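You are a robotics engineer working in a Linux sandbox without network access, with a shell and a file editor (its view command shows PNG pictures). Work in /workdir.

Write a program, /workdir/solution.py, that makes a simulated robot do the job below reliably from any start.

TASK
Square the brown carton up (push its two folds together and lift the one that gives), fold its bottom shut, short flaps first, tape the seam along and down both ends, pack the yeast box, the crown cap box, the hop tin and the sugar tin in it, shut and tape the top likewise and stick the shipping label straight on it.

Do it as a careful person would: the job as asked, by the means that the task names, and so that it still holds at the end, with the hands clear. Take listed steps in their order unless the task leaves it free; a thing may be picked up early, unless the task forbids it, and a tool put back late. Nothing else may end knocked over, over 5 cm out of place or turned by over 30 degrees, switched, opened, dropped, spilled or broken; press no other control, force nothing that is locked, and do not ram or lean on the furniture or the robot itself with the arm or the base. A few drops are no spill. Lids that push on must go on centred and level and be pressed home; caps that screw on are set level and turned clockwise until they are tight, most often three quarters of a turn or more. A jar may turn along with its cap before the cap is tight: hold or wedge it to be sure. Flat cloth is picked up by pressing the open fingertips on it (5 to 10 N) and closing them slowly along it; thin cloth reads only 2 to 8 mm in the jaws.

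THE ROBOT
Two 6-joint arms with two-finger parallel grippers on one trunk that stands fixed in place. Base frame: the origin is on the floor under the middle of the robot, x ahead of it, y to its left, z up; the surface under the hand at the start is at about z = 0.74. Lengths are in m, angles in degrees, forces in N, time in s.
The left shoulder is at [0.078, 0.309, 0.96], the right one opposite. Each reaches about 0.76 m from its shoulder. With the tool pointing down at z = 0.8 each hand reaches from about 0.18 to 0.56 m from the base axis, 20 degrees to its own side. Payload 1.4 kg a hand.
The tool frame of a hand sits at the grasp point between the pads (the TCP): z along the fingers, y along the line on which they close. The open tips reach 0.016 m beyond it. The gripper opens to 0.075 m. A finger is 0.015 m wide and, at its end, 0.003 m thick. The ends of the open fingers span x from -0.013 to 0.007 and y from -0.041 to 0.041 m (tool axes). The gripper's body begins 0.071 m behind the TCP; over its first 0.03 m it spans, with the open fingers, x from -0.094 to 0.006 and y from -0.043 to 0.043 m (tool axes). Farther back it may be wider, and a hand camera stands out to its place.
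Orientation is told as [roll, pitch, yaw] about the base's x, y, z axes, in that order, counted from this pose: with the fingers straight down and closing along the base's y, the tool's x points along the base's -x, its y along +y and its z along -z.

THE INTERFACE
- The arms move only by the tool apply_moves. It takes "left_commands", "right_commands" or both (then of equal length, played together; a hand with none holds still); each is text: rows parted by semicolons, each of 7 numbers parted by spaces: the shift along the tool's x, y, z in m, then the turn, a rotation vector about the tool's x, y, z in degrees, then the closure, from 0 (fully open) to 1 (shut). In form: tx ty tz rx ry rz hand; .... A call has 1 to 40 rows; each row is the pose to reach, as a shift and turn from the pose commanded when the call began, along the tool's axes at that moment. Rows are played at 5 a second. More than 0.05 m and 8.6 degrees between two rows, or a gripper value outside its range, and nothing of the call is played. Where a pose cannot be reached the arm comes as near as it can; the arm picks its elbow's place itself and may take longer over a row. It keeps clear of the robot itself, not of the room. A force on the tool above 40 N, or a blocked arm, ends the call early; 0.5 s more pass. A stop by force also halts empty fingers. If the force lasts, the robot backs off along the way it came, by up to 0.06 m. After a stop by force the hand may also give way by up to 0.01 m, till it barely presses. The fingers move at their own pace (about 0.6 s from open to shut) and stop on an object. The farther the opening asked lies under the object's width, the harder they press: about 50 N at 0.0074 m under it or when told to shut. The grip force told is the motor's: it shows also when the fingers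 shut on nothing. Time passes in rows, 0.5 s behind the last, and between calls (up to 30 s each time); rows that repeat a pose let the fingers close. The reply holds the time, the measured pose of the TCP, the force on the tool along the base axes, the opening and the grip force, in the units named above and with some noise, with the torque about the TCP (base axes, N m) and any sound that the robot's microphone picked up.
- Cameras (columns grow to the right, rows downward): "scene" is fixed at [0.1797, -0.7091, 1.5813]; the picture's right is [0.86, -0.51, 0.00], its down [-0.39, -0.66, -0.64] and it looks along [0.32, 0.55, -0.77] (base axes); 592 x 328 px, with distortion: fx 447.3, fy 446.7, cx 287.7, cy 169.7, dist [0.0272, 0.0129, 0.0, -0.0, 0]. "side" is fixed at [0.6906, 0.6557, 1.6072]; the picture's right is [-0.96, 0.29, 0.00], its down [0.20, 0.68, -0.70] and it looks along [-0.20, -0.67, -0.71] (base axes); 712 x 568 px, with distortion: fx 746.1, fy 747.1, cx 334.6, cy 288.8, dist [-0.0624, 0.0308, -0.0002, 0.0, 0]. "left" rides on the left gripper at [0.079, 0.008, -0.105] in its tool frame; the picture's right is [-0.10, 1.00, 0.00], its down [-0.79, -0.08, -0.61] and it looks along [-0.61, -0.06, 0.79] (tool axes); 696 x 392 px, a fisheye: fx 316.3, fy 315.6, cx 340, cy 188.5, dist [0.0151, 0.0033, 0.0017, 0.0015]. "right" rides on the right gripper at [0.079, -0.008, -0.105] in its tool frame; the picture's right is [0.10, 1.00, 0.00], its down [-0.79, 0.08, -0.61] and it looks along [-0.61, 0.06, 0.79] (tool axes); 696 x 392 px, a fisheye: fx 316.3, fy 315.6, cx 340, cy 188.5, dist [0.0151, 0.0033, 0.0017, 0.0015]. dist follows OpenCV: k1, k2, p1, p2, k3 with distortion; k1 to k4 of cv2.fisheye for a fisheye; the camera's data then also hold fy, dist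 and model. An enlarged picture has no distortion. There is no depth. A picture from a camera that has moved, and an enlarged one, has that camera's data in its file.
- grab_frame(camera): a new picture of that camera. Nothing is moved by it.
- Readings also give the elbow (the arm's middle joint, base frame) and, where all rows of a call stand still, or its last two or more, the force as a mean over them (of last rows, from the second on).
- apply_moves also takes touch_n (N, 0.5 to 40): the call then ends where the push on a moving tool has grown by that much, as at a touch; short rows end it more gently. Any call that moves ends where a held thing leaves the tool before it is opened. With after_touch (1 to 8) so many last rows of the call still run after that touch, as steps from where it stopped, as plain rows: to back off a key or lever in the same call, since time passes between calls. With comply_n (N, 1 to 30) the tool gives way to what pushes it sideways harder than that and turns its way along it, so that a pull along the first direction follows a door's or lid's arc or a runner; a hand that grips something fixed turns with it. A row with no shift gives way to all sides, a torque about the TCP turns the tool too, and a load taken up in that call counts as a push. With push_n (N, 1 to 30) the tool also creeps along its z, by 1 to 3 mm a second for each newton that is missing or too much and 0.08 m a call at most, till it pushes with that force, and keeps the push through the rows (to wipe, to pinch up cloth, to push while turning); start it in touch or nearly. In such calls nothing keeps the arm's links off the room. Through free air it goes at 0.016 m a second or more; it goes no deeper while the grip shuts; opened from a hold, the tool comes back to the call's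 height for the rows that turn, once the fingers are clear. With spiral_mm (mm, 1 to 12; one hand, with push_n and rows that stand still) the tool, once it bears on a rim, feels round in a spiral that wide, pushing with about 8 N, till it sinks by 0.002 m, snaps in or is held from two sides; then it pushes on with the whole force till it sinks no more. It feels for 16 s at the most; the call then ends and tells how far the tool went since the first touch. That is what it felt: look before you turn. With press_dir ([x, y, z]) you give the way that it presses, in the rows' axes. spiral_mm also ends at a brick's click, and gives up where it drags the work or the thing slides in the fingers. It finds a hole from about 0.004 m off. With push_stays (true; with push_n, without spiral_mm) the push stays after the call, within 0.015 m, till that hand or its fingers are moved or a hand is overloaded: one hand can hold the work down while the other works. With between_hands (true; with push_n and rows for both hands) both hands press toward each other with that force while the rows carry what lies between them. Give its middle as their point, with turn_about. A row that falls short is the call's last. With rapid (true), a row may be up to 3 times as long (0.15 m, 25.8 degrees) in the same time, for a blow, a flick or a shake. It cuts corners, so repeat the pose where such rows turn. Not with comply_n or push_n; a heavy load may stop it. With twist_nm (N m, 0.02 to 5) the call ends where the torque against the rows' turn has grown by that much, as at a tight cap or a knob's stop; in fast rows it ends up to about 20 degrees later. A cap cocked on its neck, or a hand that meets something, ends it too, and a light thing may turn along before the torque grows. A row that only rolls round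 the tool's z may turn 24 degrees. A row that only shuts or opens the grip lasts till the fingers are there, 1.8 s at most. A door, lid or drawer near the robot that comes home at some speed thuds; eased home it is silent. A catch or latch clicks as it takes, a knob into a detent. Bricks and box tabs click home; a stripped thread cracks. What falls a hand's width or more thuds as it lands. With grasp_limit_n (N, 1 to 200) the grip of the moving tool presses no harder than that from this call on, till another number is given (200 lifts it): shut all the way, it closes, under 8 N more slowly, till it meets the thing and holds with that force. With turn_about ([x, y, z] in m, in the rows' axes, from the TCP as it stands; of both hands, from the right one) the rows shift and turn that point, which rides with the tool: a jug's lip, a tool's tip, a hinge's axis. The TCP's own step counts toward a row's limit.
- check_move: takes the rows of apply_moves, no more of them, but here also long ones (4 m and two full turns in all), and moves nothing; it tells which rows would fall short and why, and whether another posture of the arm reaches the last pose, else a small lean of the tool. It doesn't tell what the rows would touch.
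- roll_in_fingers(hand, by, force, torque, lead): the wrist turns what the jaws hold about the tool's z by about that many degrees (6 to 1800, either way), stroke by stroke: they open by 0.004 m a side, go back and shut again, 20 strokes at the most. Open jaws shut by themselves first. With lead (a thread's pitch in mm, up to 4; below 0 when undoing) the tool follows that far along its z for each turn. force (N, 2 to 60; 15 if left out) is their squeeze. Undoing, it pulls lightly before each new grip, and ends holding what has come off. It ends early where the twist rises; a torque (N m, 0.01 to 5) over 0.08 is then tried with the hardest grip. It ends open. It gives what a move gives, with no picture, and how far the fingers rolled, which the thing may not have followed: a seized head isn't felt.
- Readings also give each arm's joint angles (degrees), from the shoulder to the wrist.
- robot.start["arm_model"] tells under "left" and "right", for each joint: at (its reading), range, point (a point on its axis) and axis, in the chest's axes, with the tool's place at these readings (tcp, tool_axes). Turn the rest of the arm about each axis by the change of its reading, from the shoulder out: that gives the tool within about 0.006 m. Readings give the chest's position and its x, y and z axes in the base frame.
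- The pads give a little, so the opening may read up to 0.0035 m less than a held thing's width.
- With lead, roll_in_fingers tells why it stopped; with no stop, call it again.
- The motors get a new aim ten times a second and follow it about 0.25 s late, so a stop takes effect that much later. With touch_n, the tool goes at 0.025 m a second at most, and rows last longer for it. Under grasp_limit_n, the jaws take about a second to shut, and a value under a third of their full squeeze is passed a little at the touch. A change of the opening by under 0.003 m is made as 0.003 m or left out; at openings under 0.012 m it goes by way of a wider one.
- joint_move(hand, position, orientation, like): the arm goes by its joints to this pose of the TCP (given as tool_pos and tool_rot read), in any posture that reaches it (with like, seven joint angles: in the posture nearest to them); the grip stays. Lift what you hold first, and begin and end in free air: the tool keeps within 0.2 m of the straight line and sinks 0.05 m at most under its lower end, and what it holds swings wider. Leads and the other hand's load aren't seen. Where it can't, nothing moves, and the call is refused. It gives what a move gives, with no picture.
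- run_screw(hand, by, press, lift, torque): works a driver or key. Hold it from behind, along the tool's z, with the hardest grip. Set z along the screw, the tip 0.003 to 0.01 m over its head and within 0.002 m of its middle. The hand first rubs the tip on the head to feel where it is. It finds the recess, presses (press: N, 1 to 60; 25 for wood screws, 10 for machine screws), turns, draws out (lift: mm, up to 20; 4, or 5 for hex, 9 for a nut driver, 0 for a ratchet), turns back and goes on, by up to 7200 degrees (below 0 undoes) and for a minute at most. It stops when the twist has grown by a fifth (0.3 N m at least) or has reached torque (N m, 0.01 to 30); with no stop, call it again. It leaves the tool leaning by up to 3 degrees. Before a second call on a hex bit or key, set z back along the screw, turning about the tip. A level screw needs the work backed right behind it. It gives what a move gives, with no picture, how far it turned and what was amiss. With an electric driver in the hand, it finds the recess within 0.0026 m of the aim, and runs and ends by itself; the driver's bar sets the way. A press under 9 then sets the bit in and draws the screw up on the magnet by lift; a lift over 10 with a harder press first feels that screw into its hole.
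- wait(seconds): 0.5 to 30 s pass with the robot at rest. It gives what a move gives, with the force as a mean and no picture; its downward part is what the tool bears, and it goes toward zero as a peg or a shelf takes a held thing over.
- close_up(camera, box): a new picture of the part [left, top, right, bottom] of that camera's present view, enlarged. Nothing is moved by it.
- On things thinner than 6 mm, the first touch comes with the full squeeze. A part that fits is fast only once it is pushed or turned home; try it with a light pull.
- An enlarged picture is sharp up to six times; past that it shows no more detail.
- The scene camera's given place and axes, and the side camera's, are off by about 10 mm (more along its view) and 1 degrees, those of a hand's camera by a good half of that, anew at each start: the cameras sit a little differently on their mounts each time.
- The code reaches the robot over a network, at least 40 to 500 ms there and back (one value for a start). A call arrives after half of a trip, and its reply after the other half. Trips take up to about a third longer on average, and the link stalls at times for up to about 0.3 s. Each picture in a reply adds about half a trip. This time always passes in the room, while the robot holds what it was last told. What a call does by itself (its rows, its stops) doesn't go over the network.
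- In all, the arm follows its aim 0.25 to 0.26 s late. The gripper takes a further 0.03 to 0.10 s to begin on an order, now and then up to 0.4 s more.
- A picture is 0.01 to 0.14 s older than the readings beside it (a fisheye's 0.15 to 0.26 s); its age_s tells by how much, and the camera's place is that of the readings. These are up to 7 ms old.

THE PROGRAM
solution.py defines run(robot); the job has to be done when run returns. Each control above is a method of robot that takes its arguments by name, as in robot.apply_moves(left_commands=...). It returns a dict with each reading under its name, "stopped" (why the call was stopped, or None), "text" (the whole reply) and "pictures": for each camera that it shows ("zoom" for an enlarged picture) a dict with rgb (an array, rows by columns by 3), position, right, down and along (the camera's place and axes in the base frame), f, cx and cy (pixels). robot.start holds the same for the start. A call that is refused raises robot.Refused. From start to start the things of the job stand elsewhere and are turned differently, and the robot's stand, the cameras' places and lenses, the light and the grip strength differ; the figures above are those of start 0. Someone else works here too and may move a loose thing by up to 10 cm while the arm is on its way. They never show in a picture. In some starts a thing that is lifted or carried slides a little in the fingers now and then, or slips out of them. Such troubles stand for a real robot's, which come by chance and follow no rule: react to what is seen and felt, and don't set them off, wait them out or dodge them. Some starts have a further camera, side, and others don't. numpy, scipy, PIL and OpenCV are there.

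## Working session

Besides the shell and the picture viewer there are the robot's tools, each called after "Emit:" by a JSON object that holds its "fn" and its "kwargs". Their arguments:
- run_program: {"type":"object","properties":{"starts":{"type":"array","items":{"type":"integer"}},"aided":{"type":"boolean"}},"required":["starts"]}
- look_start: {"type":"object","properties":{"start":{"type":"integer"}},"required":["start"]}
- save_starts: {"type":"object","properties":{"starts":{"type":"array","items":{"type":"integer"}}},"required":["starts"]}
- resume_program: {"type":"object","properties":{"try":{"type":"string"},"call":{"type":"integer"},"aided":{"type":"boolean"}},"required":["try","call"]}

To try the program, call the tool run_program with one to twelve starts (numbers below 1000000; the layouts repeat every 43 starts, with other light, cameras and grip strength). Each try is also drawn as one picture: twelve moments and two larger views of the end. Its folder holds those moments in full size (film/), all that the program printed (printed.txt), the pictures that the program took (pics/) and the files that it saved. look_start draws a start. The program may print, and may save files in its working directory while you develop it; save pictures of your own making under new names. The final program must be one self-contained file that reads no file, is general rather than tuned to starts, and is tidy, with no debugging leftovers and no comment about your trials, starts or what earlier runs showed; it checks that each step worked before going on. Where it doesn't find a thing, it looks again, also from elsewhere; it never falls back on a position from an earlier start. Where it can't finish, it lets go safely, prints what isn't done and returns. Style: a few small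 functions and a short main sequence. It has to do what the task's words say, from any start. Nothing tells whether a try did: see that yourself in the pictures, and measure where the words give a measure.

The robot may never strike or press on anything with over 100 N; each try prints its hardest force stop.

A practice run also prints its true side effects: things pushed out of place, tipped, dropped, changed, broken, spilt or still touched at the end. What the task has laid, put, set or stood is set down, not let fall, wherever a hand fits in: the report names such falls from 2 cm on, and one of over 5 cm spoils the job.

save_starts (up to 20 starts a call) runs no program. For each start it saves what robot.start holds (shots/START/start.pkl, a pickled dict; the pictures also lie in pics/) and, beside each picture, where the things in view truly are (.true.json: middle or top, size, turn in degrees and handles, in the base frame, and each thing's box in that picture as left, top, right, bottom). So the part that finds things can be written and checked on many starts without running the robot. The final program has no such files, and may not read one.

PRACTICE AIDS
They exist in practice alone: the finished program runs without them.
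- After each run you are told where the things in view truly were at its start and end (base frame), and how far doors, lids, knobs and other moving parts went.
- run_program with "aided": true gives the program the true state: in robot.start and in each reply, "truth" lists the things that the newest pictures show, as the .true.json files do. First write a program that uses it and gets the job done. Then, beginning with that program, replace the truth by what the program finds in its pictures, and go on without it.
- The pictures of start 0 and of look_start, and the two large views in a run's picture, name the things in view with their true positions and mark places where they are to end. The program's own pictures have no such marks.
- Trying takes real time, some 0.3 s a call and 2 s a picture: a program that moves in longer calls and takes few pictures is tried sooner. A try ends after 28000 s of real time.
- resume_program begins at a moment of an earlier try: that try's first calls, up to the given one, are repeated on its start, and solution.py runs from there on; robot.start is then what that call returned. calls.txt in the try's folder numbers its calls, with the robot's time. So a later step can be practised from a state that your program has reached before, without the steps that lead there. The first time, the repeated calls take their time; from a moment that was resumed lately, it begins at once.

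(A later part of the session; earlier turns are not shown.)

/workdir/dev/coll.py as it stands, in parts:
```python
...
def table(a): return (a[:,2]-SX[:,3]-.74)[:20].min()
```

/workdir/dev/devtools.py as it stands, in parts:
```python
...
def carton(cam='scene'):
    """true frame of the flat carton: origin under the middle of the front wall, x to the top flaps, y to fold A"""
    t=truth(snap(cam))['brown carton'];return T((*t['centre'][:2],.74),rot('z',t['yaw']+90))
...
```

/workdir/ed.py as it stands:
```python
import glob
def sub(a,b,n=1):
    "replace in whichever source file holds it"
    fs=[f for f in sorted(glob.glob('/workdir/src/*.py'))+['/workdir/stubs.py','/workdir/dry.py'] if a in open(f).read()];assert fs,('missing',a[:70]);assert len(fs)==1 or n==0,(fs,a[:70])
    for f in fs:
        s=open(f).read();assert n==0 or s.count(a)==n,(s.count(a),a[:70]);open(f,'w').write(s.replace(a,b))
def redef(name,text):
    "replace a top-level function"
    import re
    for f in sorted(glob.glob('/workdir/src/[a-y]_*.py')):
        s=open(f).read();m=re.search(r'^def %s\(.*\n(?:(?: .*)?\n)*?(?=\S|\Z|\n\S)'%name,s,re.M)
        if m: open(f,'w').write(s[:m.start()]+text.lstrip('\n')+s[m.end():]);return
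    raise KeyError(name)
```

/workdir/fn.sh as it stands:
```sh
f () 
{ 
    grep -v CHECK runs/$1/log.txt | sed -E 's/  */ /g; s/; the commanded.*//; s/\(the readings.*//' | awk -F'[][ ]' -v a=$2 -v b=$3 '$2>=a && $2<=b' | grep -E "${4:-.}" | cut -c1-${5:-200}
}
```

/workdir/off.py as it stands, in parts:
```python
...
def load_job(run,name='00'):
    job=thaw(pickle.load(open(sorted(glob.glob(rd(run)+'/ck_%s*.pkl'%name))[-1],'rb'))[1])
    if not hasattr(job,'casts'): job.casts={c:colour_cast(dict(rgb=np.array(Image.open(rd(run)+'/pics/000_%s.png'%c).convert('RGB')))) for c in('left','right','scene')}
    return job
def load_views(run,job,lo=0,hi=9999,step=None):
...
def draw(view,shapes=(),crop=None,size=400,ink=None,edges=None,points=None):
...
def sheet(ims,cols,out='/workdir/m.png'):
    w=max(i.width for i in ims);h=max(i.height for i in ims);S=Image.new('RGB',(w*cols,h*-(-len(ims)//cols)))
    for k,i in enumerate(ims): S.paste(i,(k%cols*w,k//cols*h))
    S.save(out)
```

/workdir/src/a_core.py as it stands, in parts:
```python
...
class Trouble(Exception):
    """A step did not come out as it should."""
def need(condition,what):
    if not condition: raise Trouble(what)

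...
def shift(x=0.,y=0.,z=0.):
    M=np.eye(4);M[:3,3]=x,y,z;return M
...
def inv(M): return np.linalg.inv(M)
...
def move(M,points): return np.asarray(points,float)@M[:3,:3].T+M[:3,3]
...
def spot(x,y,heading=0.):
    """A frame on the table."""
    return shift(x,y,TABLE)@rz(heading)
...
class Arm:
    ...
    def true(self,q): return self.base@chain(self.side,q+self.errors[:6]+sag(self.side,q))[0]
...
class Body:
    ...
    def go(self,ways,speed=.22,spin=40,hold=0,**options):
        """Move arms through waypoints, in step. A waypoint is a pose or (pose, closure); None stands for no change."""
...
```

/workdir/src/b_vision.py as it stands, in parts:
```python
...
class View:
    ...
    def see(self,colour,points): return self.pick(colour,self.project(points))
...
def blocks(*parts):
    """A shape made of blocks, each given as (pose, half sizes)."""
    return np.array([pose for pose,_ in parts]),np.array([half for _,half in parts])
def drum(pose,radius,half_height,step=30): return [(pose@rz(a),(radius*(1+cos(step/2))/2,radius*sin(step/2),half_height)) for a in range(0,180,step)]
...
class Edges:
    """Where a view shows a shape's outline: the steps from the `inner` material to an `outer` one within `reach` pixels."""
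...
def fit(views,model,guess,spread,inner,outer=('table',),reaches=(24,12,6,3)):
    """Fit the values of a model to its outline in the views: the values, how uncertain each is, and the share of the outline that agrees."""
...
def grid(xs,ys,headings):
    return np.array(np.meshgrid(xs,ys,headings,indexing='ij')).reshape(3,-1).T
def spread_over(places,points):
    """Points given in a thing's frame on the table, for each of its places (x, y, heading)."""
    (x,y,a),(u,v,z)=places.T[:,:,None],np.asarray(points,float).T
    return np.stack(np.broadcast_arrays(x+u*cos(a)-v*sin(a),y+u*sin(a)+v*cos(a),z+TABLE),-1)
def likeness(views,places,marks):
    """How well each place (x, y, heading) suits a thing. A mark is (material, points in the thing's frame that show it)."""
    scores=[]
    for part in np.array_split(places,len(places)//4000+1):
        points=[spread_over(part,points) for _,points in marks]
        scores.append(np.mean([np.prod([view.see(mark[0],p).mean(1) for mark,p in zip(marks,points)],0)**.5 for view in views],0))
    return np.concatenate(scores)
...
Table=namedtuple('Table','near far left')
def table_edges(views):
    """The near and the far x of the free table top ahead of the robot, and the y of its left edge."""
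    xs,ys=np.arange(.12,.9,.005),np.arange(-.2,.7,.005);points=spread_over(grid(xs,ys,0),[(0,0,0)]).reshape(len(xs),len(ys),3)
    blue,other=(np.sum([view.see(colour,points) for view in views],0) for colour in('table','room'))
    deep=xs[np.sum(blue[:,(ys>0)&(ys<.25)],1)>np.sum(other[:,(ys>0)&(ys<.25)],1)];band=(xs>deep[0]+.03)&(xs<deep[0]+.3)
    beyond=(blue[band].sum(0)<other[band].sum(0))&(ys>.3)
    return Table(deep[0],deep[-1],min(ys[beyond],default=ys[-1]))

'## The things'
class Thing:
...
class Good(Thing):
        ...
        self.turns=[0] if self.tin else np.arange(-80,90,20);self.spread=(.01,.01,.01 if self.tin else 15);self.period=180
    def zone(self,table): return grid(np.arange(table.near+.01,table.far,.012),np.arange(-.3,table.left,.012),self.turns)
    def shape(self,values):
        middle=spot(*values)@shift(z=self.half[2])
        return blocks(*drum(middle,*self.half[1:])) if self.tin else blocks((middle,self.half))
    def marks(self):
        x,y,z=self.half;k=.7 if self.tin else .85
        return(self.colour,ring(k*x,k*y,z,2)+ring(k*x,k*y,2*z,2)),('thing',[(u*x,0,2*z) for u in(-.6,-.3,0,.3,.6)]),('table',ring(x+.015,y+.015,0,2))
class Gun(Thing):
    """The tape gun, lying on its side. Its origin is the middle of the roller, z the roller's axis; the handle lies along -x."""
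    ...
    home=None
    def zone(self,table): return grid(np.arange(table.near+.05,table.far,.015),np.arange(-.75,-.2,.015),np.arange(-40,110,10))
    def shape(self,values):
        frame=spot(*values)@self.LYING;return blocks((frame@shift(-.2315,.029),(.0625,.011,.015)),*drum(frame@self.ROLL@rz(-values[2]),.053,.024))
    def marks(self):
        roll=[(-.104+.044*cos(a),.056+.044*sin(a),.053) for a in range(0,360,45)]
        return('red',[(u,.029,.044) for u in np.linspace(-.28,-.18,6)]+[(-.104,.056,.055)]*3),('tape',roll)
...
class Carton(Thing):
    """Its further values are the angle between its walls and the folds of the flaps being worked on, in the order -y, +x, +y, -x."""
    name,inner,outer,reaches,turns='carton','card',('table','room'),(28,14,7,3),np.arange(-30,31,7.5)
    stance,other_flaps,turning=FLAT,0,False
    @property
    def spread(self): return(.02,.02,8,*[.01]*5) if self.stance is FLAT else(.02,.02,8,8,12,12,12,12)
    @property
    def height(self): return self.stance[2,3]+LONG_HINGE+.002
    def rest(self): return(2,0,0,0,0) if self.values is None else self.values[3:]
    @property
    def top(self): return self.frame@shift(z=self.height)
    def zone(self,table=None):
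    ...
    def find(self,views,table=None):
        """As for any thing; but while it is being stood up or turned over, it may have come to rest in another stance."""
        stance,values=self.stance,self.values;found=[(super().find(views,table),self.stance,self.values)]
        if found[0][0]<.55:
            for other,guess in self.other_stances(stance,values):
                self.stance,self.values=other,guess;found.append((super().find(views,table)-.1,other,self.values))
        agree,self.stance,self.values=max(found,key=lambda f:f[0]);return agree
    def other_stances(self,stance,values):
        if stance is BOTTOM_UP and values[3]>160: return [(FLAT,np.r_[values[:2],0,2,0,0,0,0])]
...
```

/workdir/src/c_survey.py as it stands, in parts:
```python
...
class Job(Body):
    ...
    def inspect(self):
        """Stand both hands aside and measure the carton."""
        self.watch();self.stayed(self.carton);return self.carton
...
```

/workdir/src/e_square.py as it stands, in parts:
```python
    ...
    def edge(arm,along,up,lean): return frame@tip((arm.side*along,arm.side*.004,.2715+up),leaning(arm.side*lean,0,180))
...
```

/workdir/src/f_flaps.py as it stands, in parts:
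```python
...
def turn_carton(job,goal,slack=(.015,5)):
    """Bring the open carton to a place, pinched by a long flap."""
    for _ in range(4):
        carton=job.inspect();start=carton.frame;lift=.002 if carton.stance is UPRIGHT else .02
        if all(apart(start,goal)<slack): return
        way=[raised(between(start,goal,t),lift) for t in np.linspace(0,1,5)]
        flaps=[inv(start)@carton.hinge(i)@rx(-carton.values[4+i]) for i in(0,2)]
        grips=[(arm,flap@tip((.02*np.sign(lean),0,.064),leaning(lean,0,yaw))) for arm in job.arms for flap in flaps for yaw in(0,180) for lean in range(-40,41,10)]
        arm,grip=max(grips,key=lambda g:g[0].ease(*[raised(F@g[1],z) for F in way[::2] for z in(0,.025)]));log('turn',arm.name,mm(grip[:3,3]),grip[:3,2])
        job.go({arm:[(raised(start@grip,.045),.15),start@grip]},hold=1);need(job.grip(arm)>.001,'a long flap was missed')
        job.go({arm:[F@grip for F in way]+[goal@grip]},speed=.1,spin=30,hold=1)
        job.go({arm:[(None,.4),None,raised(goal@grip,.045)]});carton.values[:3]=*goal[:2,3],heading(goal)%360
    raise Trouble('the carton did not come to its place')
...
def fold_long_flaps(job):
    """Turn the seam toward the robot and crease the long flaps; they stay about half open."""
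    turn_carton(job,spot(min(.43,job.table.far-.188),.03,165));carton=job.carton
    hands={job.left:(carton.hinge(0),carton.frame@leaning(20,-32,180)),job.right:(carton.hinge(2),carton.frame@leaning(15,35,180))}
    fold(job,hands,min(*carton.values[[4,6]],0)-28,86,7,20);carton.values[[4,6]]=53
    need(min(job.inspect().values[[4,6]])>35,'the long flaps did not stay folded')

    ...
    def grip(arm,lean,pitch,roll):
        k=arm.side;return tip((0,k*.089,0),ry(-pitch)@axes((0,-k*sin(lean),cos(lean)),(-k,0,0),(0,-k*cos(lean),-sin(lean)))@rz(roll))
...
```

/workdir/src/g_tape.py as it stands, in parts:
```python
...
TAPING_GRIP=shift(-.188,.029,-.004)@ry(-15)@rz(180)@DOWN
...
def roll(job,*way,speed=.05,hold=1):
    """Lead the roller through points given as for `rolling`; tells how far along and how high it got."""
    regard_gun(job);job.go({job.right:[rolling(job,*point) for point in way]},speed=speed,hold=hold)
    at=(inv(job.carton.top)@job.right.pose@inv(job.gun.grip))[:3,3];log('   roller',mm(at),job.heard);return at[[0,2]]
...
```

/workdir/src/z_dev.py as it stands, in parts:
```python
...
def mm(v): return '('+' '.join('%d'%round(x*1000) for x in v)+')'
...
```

View /workdir/m.png

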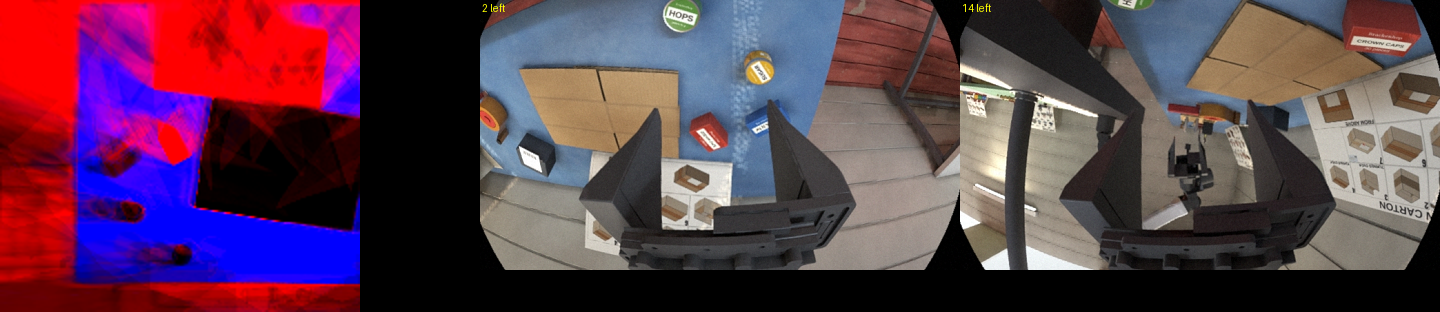

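```bash
cd /workdir && cat > /tmp/e.py <<'E'
from ed import *
redef('table_edges','''
def table_edges(views):
    """The near and the far x of the free table top ahead of the robot, and the y of its left edge."""
    xs,ys=np.arange(.12,.9,.005),np.arange(-.05,.7,.005);points=spread_over(grid(xs,ys,0),[(0,0,0)]).reshape(len(xs),len(ys),3)
    blue,other=(np.sum([view.see(colour,points) for view in views],0) for colour in('table','room'));ahead=ys<.25
    near=xs[np.argmax(blue[:,ahead].sum(1)>other[:,ahead].sum(1))];taken=np.mean((other>blue+1)[:,ahead],1)
    band=(xs>near+.03)&(xs<near+.3);beyond=(blue[band].sum(0)<other[band].sum(0))&(ys>.3)
    return Table(near,xs[np.cumsum((.4-taken)*(xs>near+.3)).argmax()],min(ys[beyond],default=ys[-1]))
''')
sub('''        agree,self.stance,self.values=max(found,key=lambda f:f[0]);return agree''','''        agree,self.stance,self.values=max(found,key=lambda f:f[0])
        self.folds,self.values=self.values[4:],np.r_[self.values[:4],values[4:]];return agree''')
sub('''"""Its further values are the angle between its walls and the folds of the flaps being worked on, in the order -y, +x, +y, -x."""''','''"""Its further values are the angle between its walls and the folds of the flaps being worked on, in the order -y, +x, +y, -x.

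    A flap seen edge-on is measured badly, so the values keep the folds as they were made, and `folds` holds them as last seen."""''')
sub("need(min(job.inspect().values[[4,6]])>35,","need(min(job.inspect().folds[::2])>35,")
sub("""hold=1);need(job.grip(arm)>.001,'a long flap was missed')
        job.go({arm:[F@grip""","""hold=1)
        if job.grip(arm)<.001: carton.values[4:]=carton.folds;raise Trouble('a long flap was missed')
        job.go({arm:[F@grip""")
E
python3 - < /tmp/e.py; cat > /tmp/a.py <<'E'
from off import *
ims=[]
for run in sorted(glob.glob('/workdir/runs/07[02]_*'))+glob.glob('/workdir/runs/069_start[47][138]'):
    run=run.split('/')[-1];job=load_job(run,'00');V=load_views(run,job,0,25);t=table_edges([v for v in V if v.arm])
    print(run[-2:],mm(t),'was',mm(job.table),end='; ')
    if run=='072_start45':
        g=job.gun;val=np.r_[.5415,-.4855,5];s=g.shape(val);c=move(spot(*val),(-.15,.04,.03));W=[v for v in V if v.arm is not job.left]
        W=sorted(W,key=lambda v:-len(Edges(v,s,'gun',('table',),7).which))[:4]
        ims+=[draw(v,[],(c,.2),340,edges=Edges(v,s,'gun',('table',),7)) for v in W]+[draw(v,[],(c,.2),340,'table') for v in W]
        print('\n',fit([v for v in V if v.arm is not job.left],g.shape,val,g.spread,'gun',('table',),g.reaches),likeness([v for v in V if v.arm is not job.left],val[None],g.marks()))
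sheet(ims,4)
E
python3 - < /tmp/a.py
```

```text
46 (150 610 570) was (150 610 570); 49 (285 770 570) was (280 770 570); 50 (205 680 515) was (205 680 515); 56 (145 600 410) was (145 600 410); 63 (280 735 515) was (280 740 515); 67 (240 715 360) was (240 730 360); 68 (200 675 415) was (200 680 415); 70 (285 750 415) was (285 750 415); 74 (235 680 460) was (235 680 460); 75 (195 675 510) was (195 675 510); 79 (240 700 370) was (240 710 370); 85 (240 690 365) was (240 690 365); 44 (250 675 510) was (250 675 510); 45 (195 590 510) was (195 495 510); 
 (array([ 0.536, -0.485,  4.657]), array([0.   , 0.001, 0.218]), np.float64(0.7885117493472585)) [0.339]
47 (240 715 470) was (240 715 470); 48 (300 765 460) was (300 765 460); 51 (190 650 520) was (190 650 520); 52 (290 655 515) was (290 655 515); 53 (195 625 470) was (195 630 470); 54 (240 705 460) was (240 705 460); 57 (285 770 505) was (285 765 505); 58 (250 700 515) was (250 705 515); 59 (240 705 460) was (240 705 460); 73 (145 600 515) was (145 600 515); 43 (195 625 365) was (195 630 365); 71 (345 820 410) was (345 820 410); 78 (290 740 465) was (285 745 465); 
```

View /workdir/m.png

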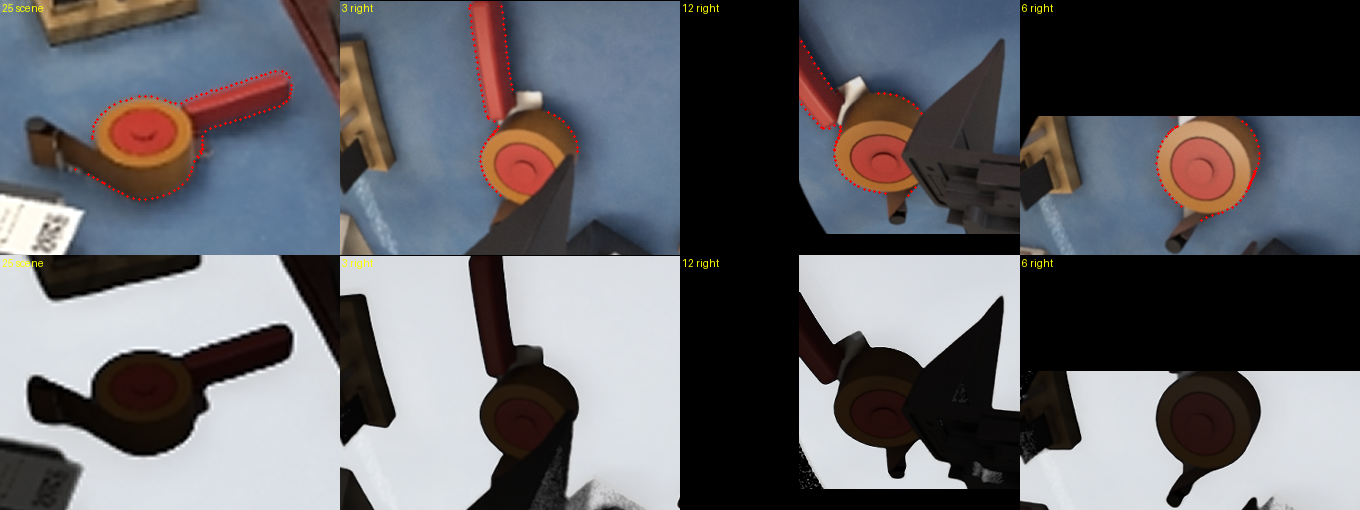

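```bash
cd /workdir && cat > /tmp/e.py <<'E'
from ed import *
sub("blue,other=(np.sum([view.see(colour,points) for view in views],0) for colour in('table','room'));ahead","blue,card,other=(np.sum([view.see(colour,points) for view in views],0) for colour in('table','card','room'));ahead")
sub("(other>blue+1)","(other>blue+card)")
sub("np.arange(table.near+.05,table.far,.015)","np.arange(table.near+.05,table.far+.1,.015)")
sub("np.arange(table.near+.01,table.far,.012)","np.arange(table.near+.01,table.far+.06,.012)")
E
python3 - < /tmp/e.py; cat > /tmp/a.py <<'E'
from off import *
for run in sorted(glob.glob('/workdir/runs/07[02]_*'))+glob.glob('/workdir/runs/069_start[47][138]'):
    run=run.split('/')[-1];job=load_job(run,'00');V=load_views(run,job,0,25);t=table_edges([v for v in V if v.arm])
    print(run[-2:],round(t.far*1000),round(job.table.far*1000),end='; ')
E
python3 - < /tmp/a.py; . ./fn.sh; echo; f 072_start48 195 226 'roller|slide|find' 130;  f 072_start48 275 300 'roller|slide|find tape' 130 | head -12
```

```text
46 610 610; 49 770 770; 50 680 680; 56 600 600; 63 735 740; 67 715 730; 68 675 680; 70 750 750; 74 675 680; 75 675 675; 79 700 710; 85 690 690; 44 675 675; 45 640 495; 47 715 715; 48 760 765; 51 650 650; 52 655 655; 53 625 630; 54 705 705; 57 770 765; 58 700 705; 59 705 705; 73 600 600; 43 625 630; 71 815 820; 78 740 745; 
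[197 371s] find carton [0.78] 0.78 (431 25) (163 91 53 95 53 96) moved (0 0) ERR (-1 4) -2 bbf53 bw92 fbf53 lbf95 lw88
[201 379s] find carton [0.57] 0.57 (424 18) (164 89 92 95 90 96) moved (-7 -7) ERR (-4 -2) -0 bbf90 bw92 fbf90 ftf2 lbf95 lw88 rbf
[203 388s] find tape gun [0.64] 0.64 (510 -341) (53) moved (-1 -4) ERR (-1 -1) -0 
[209 405s] slide [ 5.9 0.1 -1.7] 0.15
[210 408s] roller (-141 7 -47) []
[211 408s] slide [ 5.9 0. -1.8] 0.14
[212 411s] roller (-132 4 -46) []
[213 411s] slide [ 5.7 0.2 -1.9] 0.14
[214 414s] roller (-130 10 -12) []
[215 414s] slide [ 5.6 0.1 -1.8] 0.14
[216 416s] roller (-142 5 14) []
[217 416s] slide [ 5.9 0.1 -1.7] 0.14
[218 419s] roller (-104 -1 10) []
[219 419s] slide [ 6. -0. -1.6] 0.14
[220 423s] roller (-58 -2 8) []
[225 429s] slide [ 3.7 1.1 -1.3] 0.14
[226 434s] roller (7 20 9) []
[282 522s] find tape gun [0.68] 0.66 (531 -337) (52) moved (-3 5) ERR (-1 3) 0 
[288 539s] slide [-0.4 -0.6 0.7] 0.64
[289 542s] roller (-142 2 -42) []
[290 542s] slide [-0.4 -0.4 0.3] 0.59
[291 545s] roller (-133 -1 -42) ['rip']
[292 545s] slide [-0.6 0.6 0.5] 0.64
[293 548s] roller (-132 0 -6) ['rip', 'rip']
[294 548s] slide [-0.6 0.9 0.6] 0.64
[295 550s] roller (-144 3 20) ['rip', 'rip']
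[296 550s] slide [-0.5 0.4 0.6] 0.64
[297 553s] roller (-106 -4 13) ['rip']
[298 553s] slide [-0.5 0.4 0.5] 0.64
```

```bash
cd /workdir && cat > /tmp/a.py <<'E'
from off import *
run='072_start48';job=load_job(run,'05');ims=[]
for n in(209,288):
    v,=load_views(run,job,n,n);roll=v.arm.true(v.q)@inv(TAPING_GRIP)@Gun.ROLL;s=blocks(*drum(roll,.053,.024,10))
    ims+=[draw(v,size=460,edges=Edges(v,s,'vivid',('dull',),4),points=None)]
    if n==209:
        ims+=[draw(v,[blocks(*drum(roll,.053,.024,60))],size=460,ink='vivid')]
        for g in((0,0,0),(.015,0,0),(.03,0,0),(-.015,0,0),(0,0,.012),(0,0,-.012)):
            r=fit([v],lambda d:blocks(*drum(roll@shift(*d),.053,.024,10)),g,(.01,.003,.01),'vivid',('dull',),(40,20,10,4));print(g,r[0]*1000,r[2])
sheet(ims,3)
E
python3 - < /tmp/a.py; . ./fn.sh; f 072_start48 203 208 'play' 150
```

```text
(0, 0, 0) [ 5.921  0.08  -1.664] 0.15
(0.015, 0, 0) [ 8.025 -0.436 -0.787] 0.15
(0.03, 0, 0) [11.602 -1.621  0.998] 0.03571428571428571
(-0.015, 0, 0) [-15.   0.   0.] 0.0
(0, 0, 0.012) [ 2.238 -0.083 13.373] 0.14285714285714285
(0, 0, -0.012) [  5.158   0.069 -16.142] 0.2857142857142857
[204 391s] play 9 R (374 -473 768) e(1 1 3) 0deg F(1 0 0) g59.8 q(-44 37 112 34 74 86)
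[205 392s] play 3 {'grasp_limit_n': 200} R (373 -472 766) e(0 1 1) 0deg F(-1 1 1) g21.7 q(-44 37 112 34 74 86)
[206 395s] play 11 R (377 -473 889) e(-5 -4 -14) 3deg F(0 0 -5) g21.7 q(-44 23 101 58 73 85)
[207 404s] play 40 R (588 -93 1134) e(0 -2 -37) 8deg F(-10 0 -9) g21.7 q(7 38 44 41 28 -31)
[208 405s] play 4 R (585 -28 1062) e(-4 -5 -49) 10deg F(-7 -2 -6) g21.7 q(15 36 64 20 34 -25)
```

View /workdir/m.png

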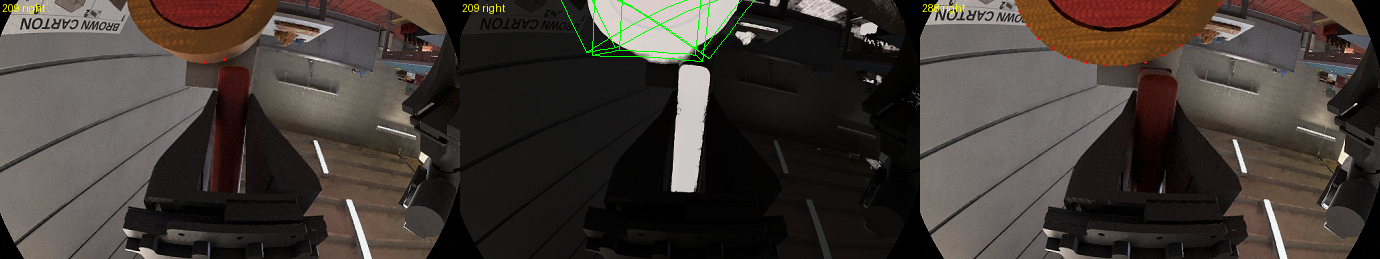

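```bash
cd /workdir && wc -l src/*.py && cat src/g_tape.py && cat src/y_main.py src/z_dev.py
```

```text
  202 src/a_core.py
  281 src/b_vision.py
   63 src/c_survey.py
   69 src/d_goods.py
   82 src/e_square.py
   86 src/f_flaps.py
  108 src/g_tape.py
   59 src/h_pack.py
   36 src/y_main.py
   96 src/z_dev.py
 1082 total
'## The tape gun'
'# Grips on the handle: the fetching ones suit the gun where it lies at first.'
FETCHING_GRIPS=[shift(-.19,.029,-.006)@ry(-pitch)@DOWN for pitch in(35,25,15)]
TAPING_GRIP=shift(-.188,.029,-.004)@ry(-15)@rz(180)@DOWN
def carrying(job,G,force=(0,0,0)):
    """The right hand's aim for the gun to be at G, its roller pushing with that force."""
    return job.right.loaded(G@job.gun.grip,force,G[:3,3],((0,0,Gun.WEIGHT),move(G,Gun.MIDDLE)))
def over_gun(place,grip):
    """Where the hand waits over that grip, with all of the gun in view."""
    return place@Gun.LYING@shift(.05*np.sign(grip[0,0]),0,.1)@grip
def take_gun(job,grip):
    arm,gun=job.right,job.gun
    job.hover(gun,lambda:{arm:[(M,.2) for M in over(arm,over_gun(gun.frame,grip))]},'right');G=gun.frame@Gun.LYING
    job.go({arm:[raised(G@grip,.04),G@grip]},speed=.08,hold=1);need(.015<job.grip(arm)<.028,'the handle of the tape gun was missed');gun.grip=grip
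    if gun.home is None: gun.home=gun.frame
    job.go({arm:[carrying(job,raised(G,z)) for z in(.01,.125)]},speed=.08,hold=1)
def lay_gun(job,place):
    arm,gun,G=job.right,job.gun,place@Gun.LYING;M,lookout=G@gun.grip,over_gun(place,gun.grip)
    job.go({arm:[carrying(job,raised(G,z)) for z in(.125,.02)]},hold=1);job.go({arm:[carrying(job,G),M]},speed=.05,hold=1)
    gun.grip,gun.values=None,np.r_[place[:2,3],heading(place)];job.go({arm:[(None,.2),None,raised(M,.06),lookout]},hold=1);job.stayed(gun,'right')
def gun_grip(job,*places):
    """The grip that is most comfortable at all these places of the gun."""
    clutter=job.clutter(job.gun)
    return max([*FETCHING_GRIPS,TAPING_GRIP],key=lambda grip:min(roominess(job.right,clutter,place@Gun.LYING@grip) for place in places))
def move_gun(job,place): take_gun(job,gun_grip(job,job.gun.frame,place));lay_gun(job,place)
def park_gun(job):
    """Have the gun lie where the right hand can take it for taping, clear of the work."""
    gun=job.gun;home=gun.frame if gun.home is None else gun.home;clutter=job.clutter(gun,job.carton);grips=TAPING_GRIP,gun_grip(job,home)
    rim=(-.294,.018,0),(-.294,.04,0),(-.14,.095,0),(-.07,.1,0),(.012,.03,0),(.012,-.017,0)
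    def room(place,grips=grips,slack=0):
        G=spot(*place)@Gun.LYING;points=move(G,rim);hands=[G@grip for grip in grips]
        gaps=job.bench(0,-.225)[1,3]-points[:,1].max(),points[:,1].min()-home[1,3]+.085,move(G,Gun.MIDDLE)[0]-job.table.near-.03
        return min(job.right.ease(*hands,*[raised(M,.1) for M in hands])/500,min(gaps)+slack,distance(np.vstack([points,*[move(M,HAND_POINTS) for M in hands]]),clutter))
    if room(gun.values,[TAPING_GRIP],.03)>0: return
    place=max(grid(np.arange(.33,.56,.02),np.arange(-.52,-.24,.02),np.arange(30,91,7.5)),key=room);log('park',place,room(place))
    need(room(place)>0,'there is no room to turn the tape gun');move_gun(job,spot(*place))
def return_gun(job):
    gun=job.gun
    for _ in range(3):
        if gun.home is None or all(apart(gun.frame,gun.home)<(.025,12)): return
        move_gun(job,gun.home)
    raise Trouble('the tape gun is not back in its place')
def regard_gun(job):
    """See by the roll of tape how the gun sits in the fingers, as it may slide in them."""
    view,=job.look('right');roll=view.arm.true(view.q)@inv(job.gun.grip)@Gun.ROLL
    slide,_,agree=fit([view],lambda d:blocks(*drum(roll@shift(*d),.053,.024,10)),(0,0,0),(.01,.003,.01),'vivid',('dull',),(40,20,10,4));log('   slide',(slide*1000).round(1),'%.2f'%agree)
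    if agree>.35 and np.linalg.norm(slide)>.003: job.gun.grip=shift(-slide[0],0,-slide[2])@job.gun.grip

'## Taping'
'# How far down the ends the roller goes.'
LOW=-.044
def over_seam(job,along,z,slope):
    """The gun with its roller at that place over the middle of the carton's top, and its handle rising at that slope."""
    return job.carton.top@shift(along,0,z)@axes((-cos(slope),0,-sin(slope)),(-sin(slope),0,cos(slope)),(0,1,0))
def rolling(job,along,z,slope,ahead=0,down=0): return carrying(job,over_seam(job,along,z,slope),job.carton.frame[:3,:3]@(ahead,0,-down))
def roll(job,*way,speed=.05,hold=1):
    """Lead the roller through points given as for `rolling`; tells how far along and how high it got."""
    regard_gun(job);job.go({job.right:[rolling(job,*point) for point in way]},speed=speed,hold=hold)
    at=(inv(job.carton.top)@job.right.pose@inv(job.gun.grip))[:3,3];log('   roller',mm(at),job.heard);return at[[0,2]]
def hold_shut(job):
    """Press both long flaps down with the open fingertips of the left hand."""
    arm,carton=job.left,job.carton
    def press(z,force): return arm.loaded(carton.top@tip((.075,0,z),leaning(35,0,180)),(0,0,-force))
    job.go({arm:[(press(.09,0),.05),press(.055,0)]},hold=1)
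    job.go({arm:[(press(.04,4),.05),(press(.028,12),.25),(press(.014,14),.38),(press(0,17),.45)]},speed=.05,hold=2)
    carton.values[[4,6]]=90;job.stayed(carton,'left','scene')
def steadying(job,along=0,down=0):
    """The left hand's aim for its shut fingertips to press on the top beside the seam."""
    return job.left.loaded(job.carton.top@tip((0,-.068,0),leaning(8,-18,180)),job.carton.frame[:3,:3]@(along,0,-down))
def tape_far_end(job):
    """Feel for the far end and roll up it; tells whether the tape was heard to come off the roll."""
    job.heard=[];wall,_=roll(job,(-.125,LOW,85))
    roll(job,(wall,LOW,85,4),(wall,LOW,85,8),hold=2);roll(job,(wall,0,85,8));stuck=job.heard.count('rip')>1
    roll(job,(wall,0,83),(wall-.005,.025,80),speed=.08);return stuck
def tape_top(job):
    """Roll along the seam; once the tape holds the flaps, the left hand makes way. Tells whether the strip stayed whole."""
    left=job.left;job.heard=[];_,top=roll(job,(-.1,.025,80),(-.1,0,80),speed=.08)
    roll(job,(-.1,top,80,1,4),(-.09,top,80,1,8),(-.06,top,80,1,8),hold=2);snap('top');beside=steadying(job)
    job.go({left:[left.pose,shift(-.01,.01,.02)@left.pose]},speed=.08);job.go({left:(shift(*job.carton.frame[:3,:3]@(.06,-.02,.03))@beside,1)})
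    job.go({left:[raised(beside,.02),beside,steadying(job,0,14)]},speed=.1,hold=1)
    for point in(.03,top,55,1,8),(.11,top,40,1,8): roll(job,point,speed=.06)
    roll(job,(.115,top,38),(.15,top+.003,35),(.15,-.012,35),speed=.08);return job.heard.count('rip')>2 and 'snap' not in job.heard
def tape_near_end(job):
    """Roll down the near end and tip the gun till its blade cuts the tape; tells whether the tape was heard to come off the roll."""
    job.heard=[];wall,_=roll(job,(.125,-.012,35))
    job.go({job.right:rolling(job,wall,-.015,35,-5),job.left:steadying(job,3,18)},speed=.06,hold=1)
    roll(job,(wall,-.02,35,-9),(wall,LOW,35,-9),speed=.04,hold=2);snap('near')
    for slope in 44,52,60:
        if 'snap' not in job.heard: roll(job,(wall,LOW,slope,-8,1),speed=.04,hold=2)
    job.go({job.right:[rolling(job,.145,LOW,55),rolling(job,.18,.04,55)],job.left:steadying(job,0,15)},speed=.1);return 'rip' in job.heard
def run_tape(job):
    """Lay one strip up the far end, along the seam and down the near end; tells for each part whether it stuck."""
    left,right=job.left,job.right;aside=shift(0,-.1,.02)@over_seam(job,-.16,.01,85)
    halfway=placed((.45,-.22,job.carton.top[2,3]+.075),between(job.gun.frame@Gun.LYING,aside,.5))
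    job.go({right:[carrying(job,halfway),carrying(job,aside),rolling(job,-.16,0,85),rolling(job,-.156,LOW,85)]},hold=1)
    stuck=tape_far_end(job),tape_top(job),tape_near_end(job);log('stuck',stuck)
    job.go({right:[carrying(job,shift(*.16*job.carton.frame[:3,1])@over_seam(job,.1,.06,55)),carrying(job,halfway)]})
    job.go({left:[left.pose,shift(0,.02,.05)@left.pose]});return stuck
def tape_seen(job):
    """Whether the seam and the near end are more orange than the card beside them."""
    carton=job.carton
    job.go({job.left:(carton.top@tip((.15,-.02,.07),leaning(30,-10,180)),0)},hold=1);job.stayed(carton,'left','scene');view,=job.look('left')
    strip=np.array([(x,0,0) for x in np.linspace(-.11,.11,8)]+[(.124,0,-z) for z in(.012,.03)])
    middle,sides=([view.see('warmth',move(carton.top,strip+(0,k*y,0))) for k in(1,-1)] for y in(.01,.045))
    log('tape',np.mean(middle,0)-np.mean(sides,0));return min(np.mean(middle,0)-np.mean(sides,0))>.04
def tape_seam(job):
    park_gun(job);job.inspect();hold_shut(job);take_gun(job,TAPING_GRIP);stuck=run_tape(job);lay_gun(job,job.gun.frame)
    need(tape_seen(job),'the tape does not lie all along the seam');need(stuck[0],'the tape did not stick to the far end')
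'## The job'
STEPS=(('looking round',survey),('making room',clear_bench),('squaring the carton up',square_up),
    ('opening the long bottom flaps out',splay_long_flaps),('folding the short bottom flaps',fold_short_flaps),('folding the long bottom flaps',fold_long_flaps),('taping the bottom',tape_seam),
    ('turning the carton over',turn_over),('opening the long top flaps out',splay_long_flaps),('packing',pack),
    ('folding the short top flaps',fold_short_flaps),('folding the long top flaps',fold_long_flaps),('taping the top',tape_seam),
    ('putting the tape gun back',return_gun),('sticking the label on',stick_label))
def rise(job,arm,z):
    """Lift a hand to that height at least, and put its aim right, which a stop leaves uncertain."""
    job.go({arm:raised(arm.aim,max(.02,z-arm.aim[2,3]))},speed=.12);job.jump(arm,arm.aim)
def put_back(job):
    """Set the gun or a good that is still in a hand down where it was taken."""
    gun=job.gun
    if gun.grip is not None and job.right.gap>.012:
        rise(job,job.right,job.right.aim[2,3]+.09);job.go({job.right:shift(y=max(-.15,-.3-job.right.aim[1,3]))@job.right.aim});lay_gun(job,gun.frame)
    for good in job.goods:
        if good.grip is not None and job.left.gap>.03: rise(job,job.left,1.);set_down(job,good,good.values)
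def let_go(job):
    """Set down whatever the hands hold, open them and stand them aside."""
    job.wait(.5);put_back(job)
    for good in job.goods: good.released|=good.grip is not None
    for thing in job.loose: thing.grip=None
    job.go({arm:[arm.pose,(None,0),None] for arm in job.arms},speed=.1,hold=1,grasp_limit_n=200)
    job.go({arm:raised(arm.aim@shift(z=-.03),.02) for arm in job.arms},speed=.08)
    job.go({arm:raised(arm.aim,max(.02,1.07-arm.aim[2,3])) for arm in job.arms},speed=.12)
    for arm in job.arms: job.jump(arm,mirrored(arm,*WATCH))
def attempt(job,step,tries=5):
    """Do a step; after trouble, let go, look round and begin it again. Tells whether it got done."""
    for again in range(min(tries,TRIES)):
        try:
            if again: let_go(job)
            if again and step is not survey: find_all(job,look_round(job,OVERLOOK))
            step(job);return True
        except Exception as trouble: log('TROUBLE',trouble if isinstance(trouble,Trouble) else traceback.format_exc());snap('trouble')
    return False
def give_up(job,todo):
    attempt(job,let_go,2);attempt(job,return_gun,2);attempt(job,let_go,1);print('Not done:',', '.join(todo))
# ---------------- development harness (not part of the final program)
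import pickle,base64,zlib,time,traceback
from PIL import Image
np.set_printoptions(precision=3,suppress=True,linewidth=250)
class Dev: gauge=None;agree=[];t=0;n=0;k=0;truth={};job=None;step='';file=open('log.txt','a');dry=False
def log(*a): Dev.file.write('[%d %.0fs] '%(Dev.n,Dev.t)+' '.join(str(x) for x in a)+'\n');Dev.file.flush()
def mm(v): return '('+' '.join('%d'%round(x*1000) for x in v)+')'
class Spy:
    def __init__(s,robot): s.robot=robot;s.start=robot.start;s.Refused=robot.Refused
    def __getattr__(s,name):
        def call(**kw):
            r=getattr(s.robot,name)(**kw);Dev.n+=1;Dev.t=r.get('time_s',Dev.t);Dev.last=r
            for t in r.get('truth',[]): Dev.truth[t['name']]=dict(t,n=Dev.n)
            return r
        return call
def true_of(name,key='centre'):
    t=Dev.truth.get(name);return t and t.get(key)
def flaps(r): return ' '.join('%s%.0f'%(''.join(w[0] for w in t['name'].split()[2:]),t['now']) for t in sorted(r.get('truth',[]),key=lambda t:t['name']) if 'now' in t and(abs(t['now'])>1.5))
def snap(tag='',cam='side',at=None,rad=.25):
    "debug picture"
    if Dev.dry or not SNAPS: return
    if cam not in Dev.cams: cam='scene'
    if at is None and cam=='side': at=(.42,0,.85);rad=.36
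    if at is None: r=Dev.job.robot.grab_frame(camera=cam)
    else:
        p=Dev.cams[cam];d=np.asarray(at)-p['position'];z=d@p['along'];H,W=p['shape'][:2]
        u=p['cx']+p['f']*(d@p['right'])/z;v=p['cy']+p['f']*(d@p['down'])/z;k=p['f']*rad/z
        r=Dev.job.robot.close_up(camera=cam,box=[int(x) for x in(max(0,u-k),max(0,v-k*.7),min(W,u+k),min(H,v+k*.7))])
    Dev.k+=1;n='s%03d_%s_%s'%(Dev.n,Dev.step,tag);Image.fromarray(list(r['pictures'].values())[0]['rgb']).save(n+'.jpg',quality=88);log('   snap',n,flaps(r))
_play=Body.play
def play(self,tracks,**o):
    try: return _play(self,tracks,**o)
    finally:
        r=Dev.last;ex=[l for l in r['text'].split('\n') if not re.match(r'(time_s|stops so far|left_|right_|chest|(left|right) joints allow|truth|$)',l)]
        log('  play',len(next(iter(tracks.values()))),o or '',*['%s %s e%s %.0fdeg F%s g%.1f q%s'%(a.name[0].upper(),mm(a.pose[:3,3]),mm(a.reading[:3,3]-a.sent[:3,3]),apart(a.reading,a.sent)[1],mm(np.array(r.get(a.name+'_mean force',r[a.name+'_contact_force']))/1000),a.gap*1000,mm(a.q/DEG/1000)) for a in tracks],*ex)
Body.play=play
_View=View.__init__
def view_init(s,picture,cast,pose,arm=None,q=None):
    _View(s,picture,cast,pose,arm,q);s.picture=picture
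    if Dev.job and not Dev.dry:
        s.n=Dev.n;n='v%03d_%s'%(Dev.n,arm.name if arm else 'scene');Image.fromarray(picture['rgb']).save(n+'.png',compress_level=1)
        pickle.dump(dict(p={k:v for k,v in picture.items() if k!='rgb'},pose=pose,q=s.q,arm=arm and arm.name,step=Dev.step,truth=Dev.last.get('truth'),tools=[a.pose for a in Dev.job.arms]),open(n+'.pkl','wb'))
View.__init__=view_init
def freeze(job):
    import io
    f=io.BytesIO();P=pickle.Pickler(f);names={id(v):k for k,v in globals().items() if isinstance(v,type) or k in('FLAT','BOTTOM_UP','TOP_DOWN','ON_END','UPRIGHT')};names[id(job.robot)]='robot'
    P.persistent_id=lambda o:names.get(id(o)) if names.get(id(o)) in('robot','FLAT','BOTTOM_UP','TOP_DOWN','ON_END','UPRIGHT','Job','Arm','Carton','Good','Gun','Label','Table') else None
    P.dump(job);return f.getvalue()
def thaw(data,robot=None):
    import io
    U=pickle.Unpickler(io.BytesIO(data));U.persistent_load=lambda k:robot if k=='robot' else globals()[k];return U.load()
def checkpoint(index,name):
    job=Dev.job;job.wait(.5);pickle.dump((index,freeze(job),Dev.n,Dev.cams,Dev.gauge),open('ck_%s.pkl'%name,'wb'));log('CHECKPOINT',name,Dev.n)
def truly(thing):
    "true values of a thing, from the pictures of the last few calls"
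    T={k:t for k,t in Dev.truth.items() if t['n']>Dev.n-(30 if Dev.step=='survey' else 3)}
    def true(name,off=(0,0,0),a=0):
        t=T.get(name)
        return t and np.r_[move(spot(*t['centre'][:2],t['yaw']+a),off)[:2],t['yaw']+a]
    if isinstance(thing,Gun): return true('red tape gun',(.141,-.046,0))
    if isinstance(thing,Label): return true('shipping label',a=90)
    if isinstance(thing,Good): return true(thing.name)
    if thing.stance is FLAT: return true('brown carton',(0,-.085,0),90)
    a,b=T.get('brown carton'),T.get('brown carton back wall')
    if a and b: return np.r_[np.add(a['centre'],b['centre'])[:2]/2,a['yaw']]
_find=Thing.find;_fit=fit
def fit(*a,**k): r=_fit(*a,**k);Dev.agree.append(round(float(r[2]),2));return r
def find(thing,views,table=None):
    Dev.agree=[];was=None if thing.values is None else thing.values.copy();ok=_find(thing,views,table);t=truly(thing)
    if ok and t is not None and Dev.gauge is None: Dev.gauge=thing.values[:2]-t[:2]
    log('  find',thing.name,Dev.agree[:1] if ok and len(Dev.agree)>1 else Dev.agree,'%.2f'%ok,ok and '%s %s'%(mm(thing.values[:2]),mm(thing.values[2:]/1000)),'moved',ok and was is not None and mm(thing.values[:2]-was[:2]),'ERR' if ok and t is not None else '',*([mm(thing.values[:2]-t[:2]-Dev.gauge),'%.0f'%wrap(thing.values[2]-t[2],180)] if ok and t is not None else []),
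        flaps({'truth':[t for t in Dev.truth.values() if t['n']>Dev.n-3]}) if isinstance(thing,Carton) and thing.stance is not FLAT else '')
    for v in views:
        if hasattr(v,'n') and len(views)<4: pickle.dump((thing.name,was,thing.values,getattr(thing,'stance',None),getattr(thing,'other_flaps',None)),open('f%03d.pkl'%Dev.n,'wb'))
    return ok
Thing.find=find
def run(robot):
    robot=Spy(robot);first=0
    if STATE:
        first,d,Dev.n,Dev.cams,Dev.gauge=pickle.loads(zlib.decompress(base64.b64decode(STATE)));job=thaw(d,robot);job.__dict__.setdefault('casts',CASTS)
    if STATE and hasattr(job,'gun_home') and first>6: job.gun.home=job.gun_home
    if STATE: pass
    else: job=Job(robot);Dev.cams={k:dict({a:b for a,b in p.items() if a!='rgb'},shape=p['rgb'].shape) for k,p in robot.start['pictures'].items()}
    Dev.job=job;globals().get('PATCH',lambda job:0)(job)
    try:
        for i,(what,step) in enumerate(STEPS):
            if i<first: continue
            Dev.step=step.__name__;Dev.i=i;log('STEP',i,Dev.step);t=time.process_time();ok=attempt(job,step);log('cpu %.0f'%(time.process_time()-t))
            if not ok: log('GAVE UP',Dev.step);snap('gaveup');give_up(job,[w for w,_ in STEPS[i:]]);return
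            if i==0: log('table',np.array(job.table))
            checkpoint(i+1,'%02d_%s'%(i,Dev.step));snap('end')
            if i==STOP: break
        log('DONE')
    except Exception:
        log('CRASH',traceback.format_exc())
        if Dev.dry: raise
```

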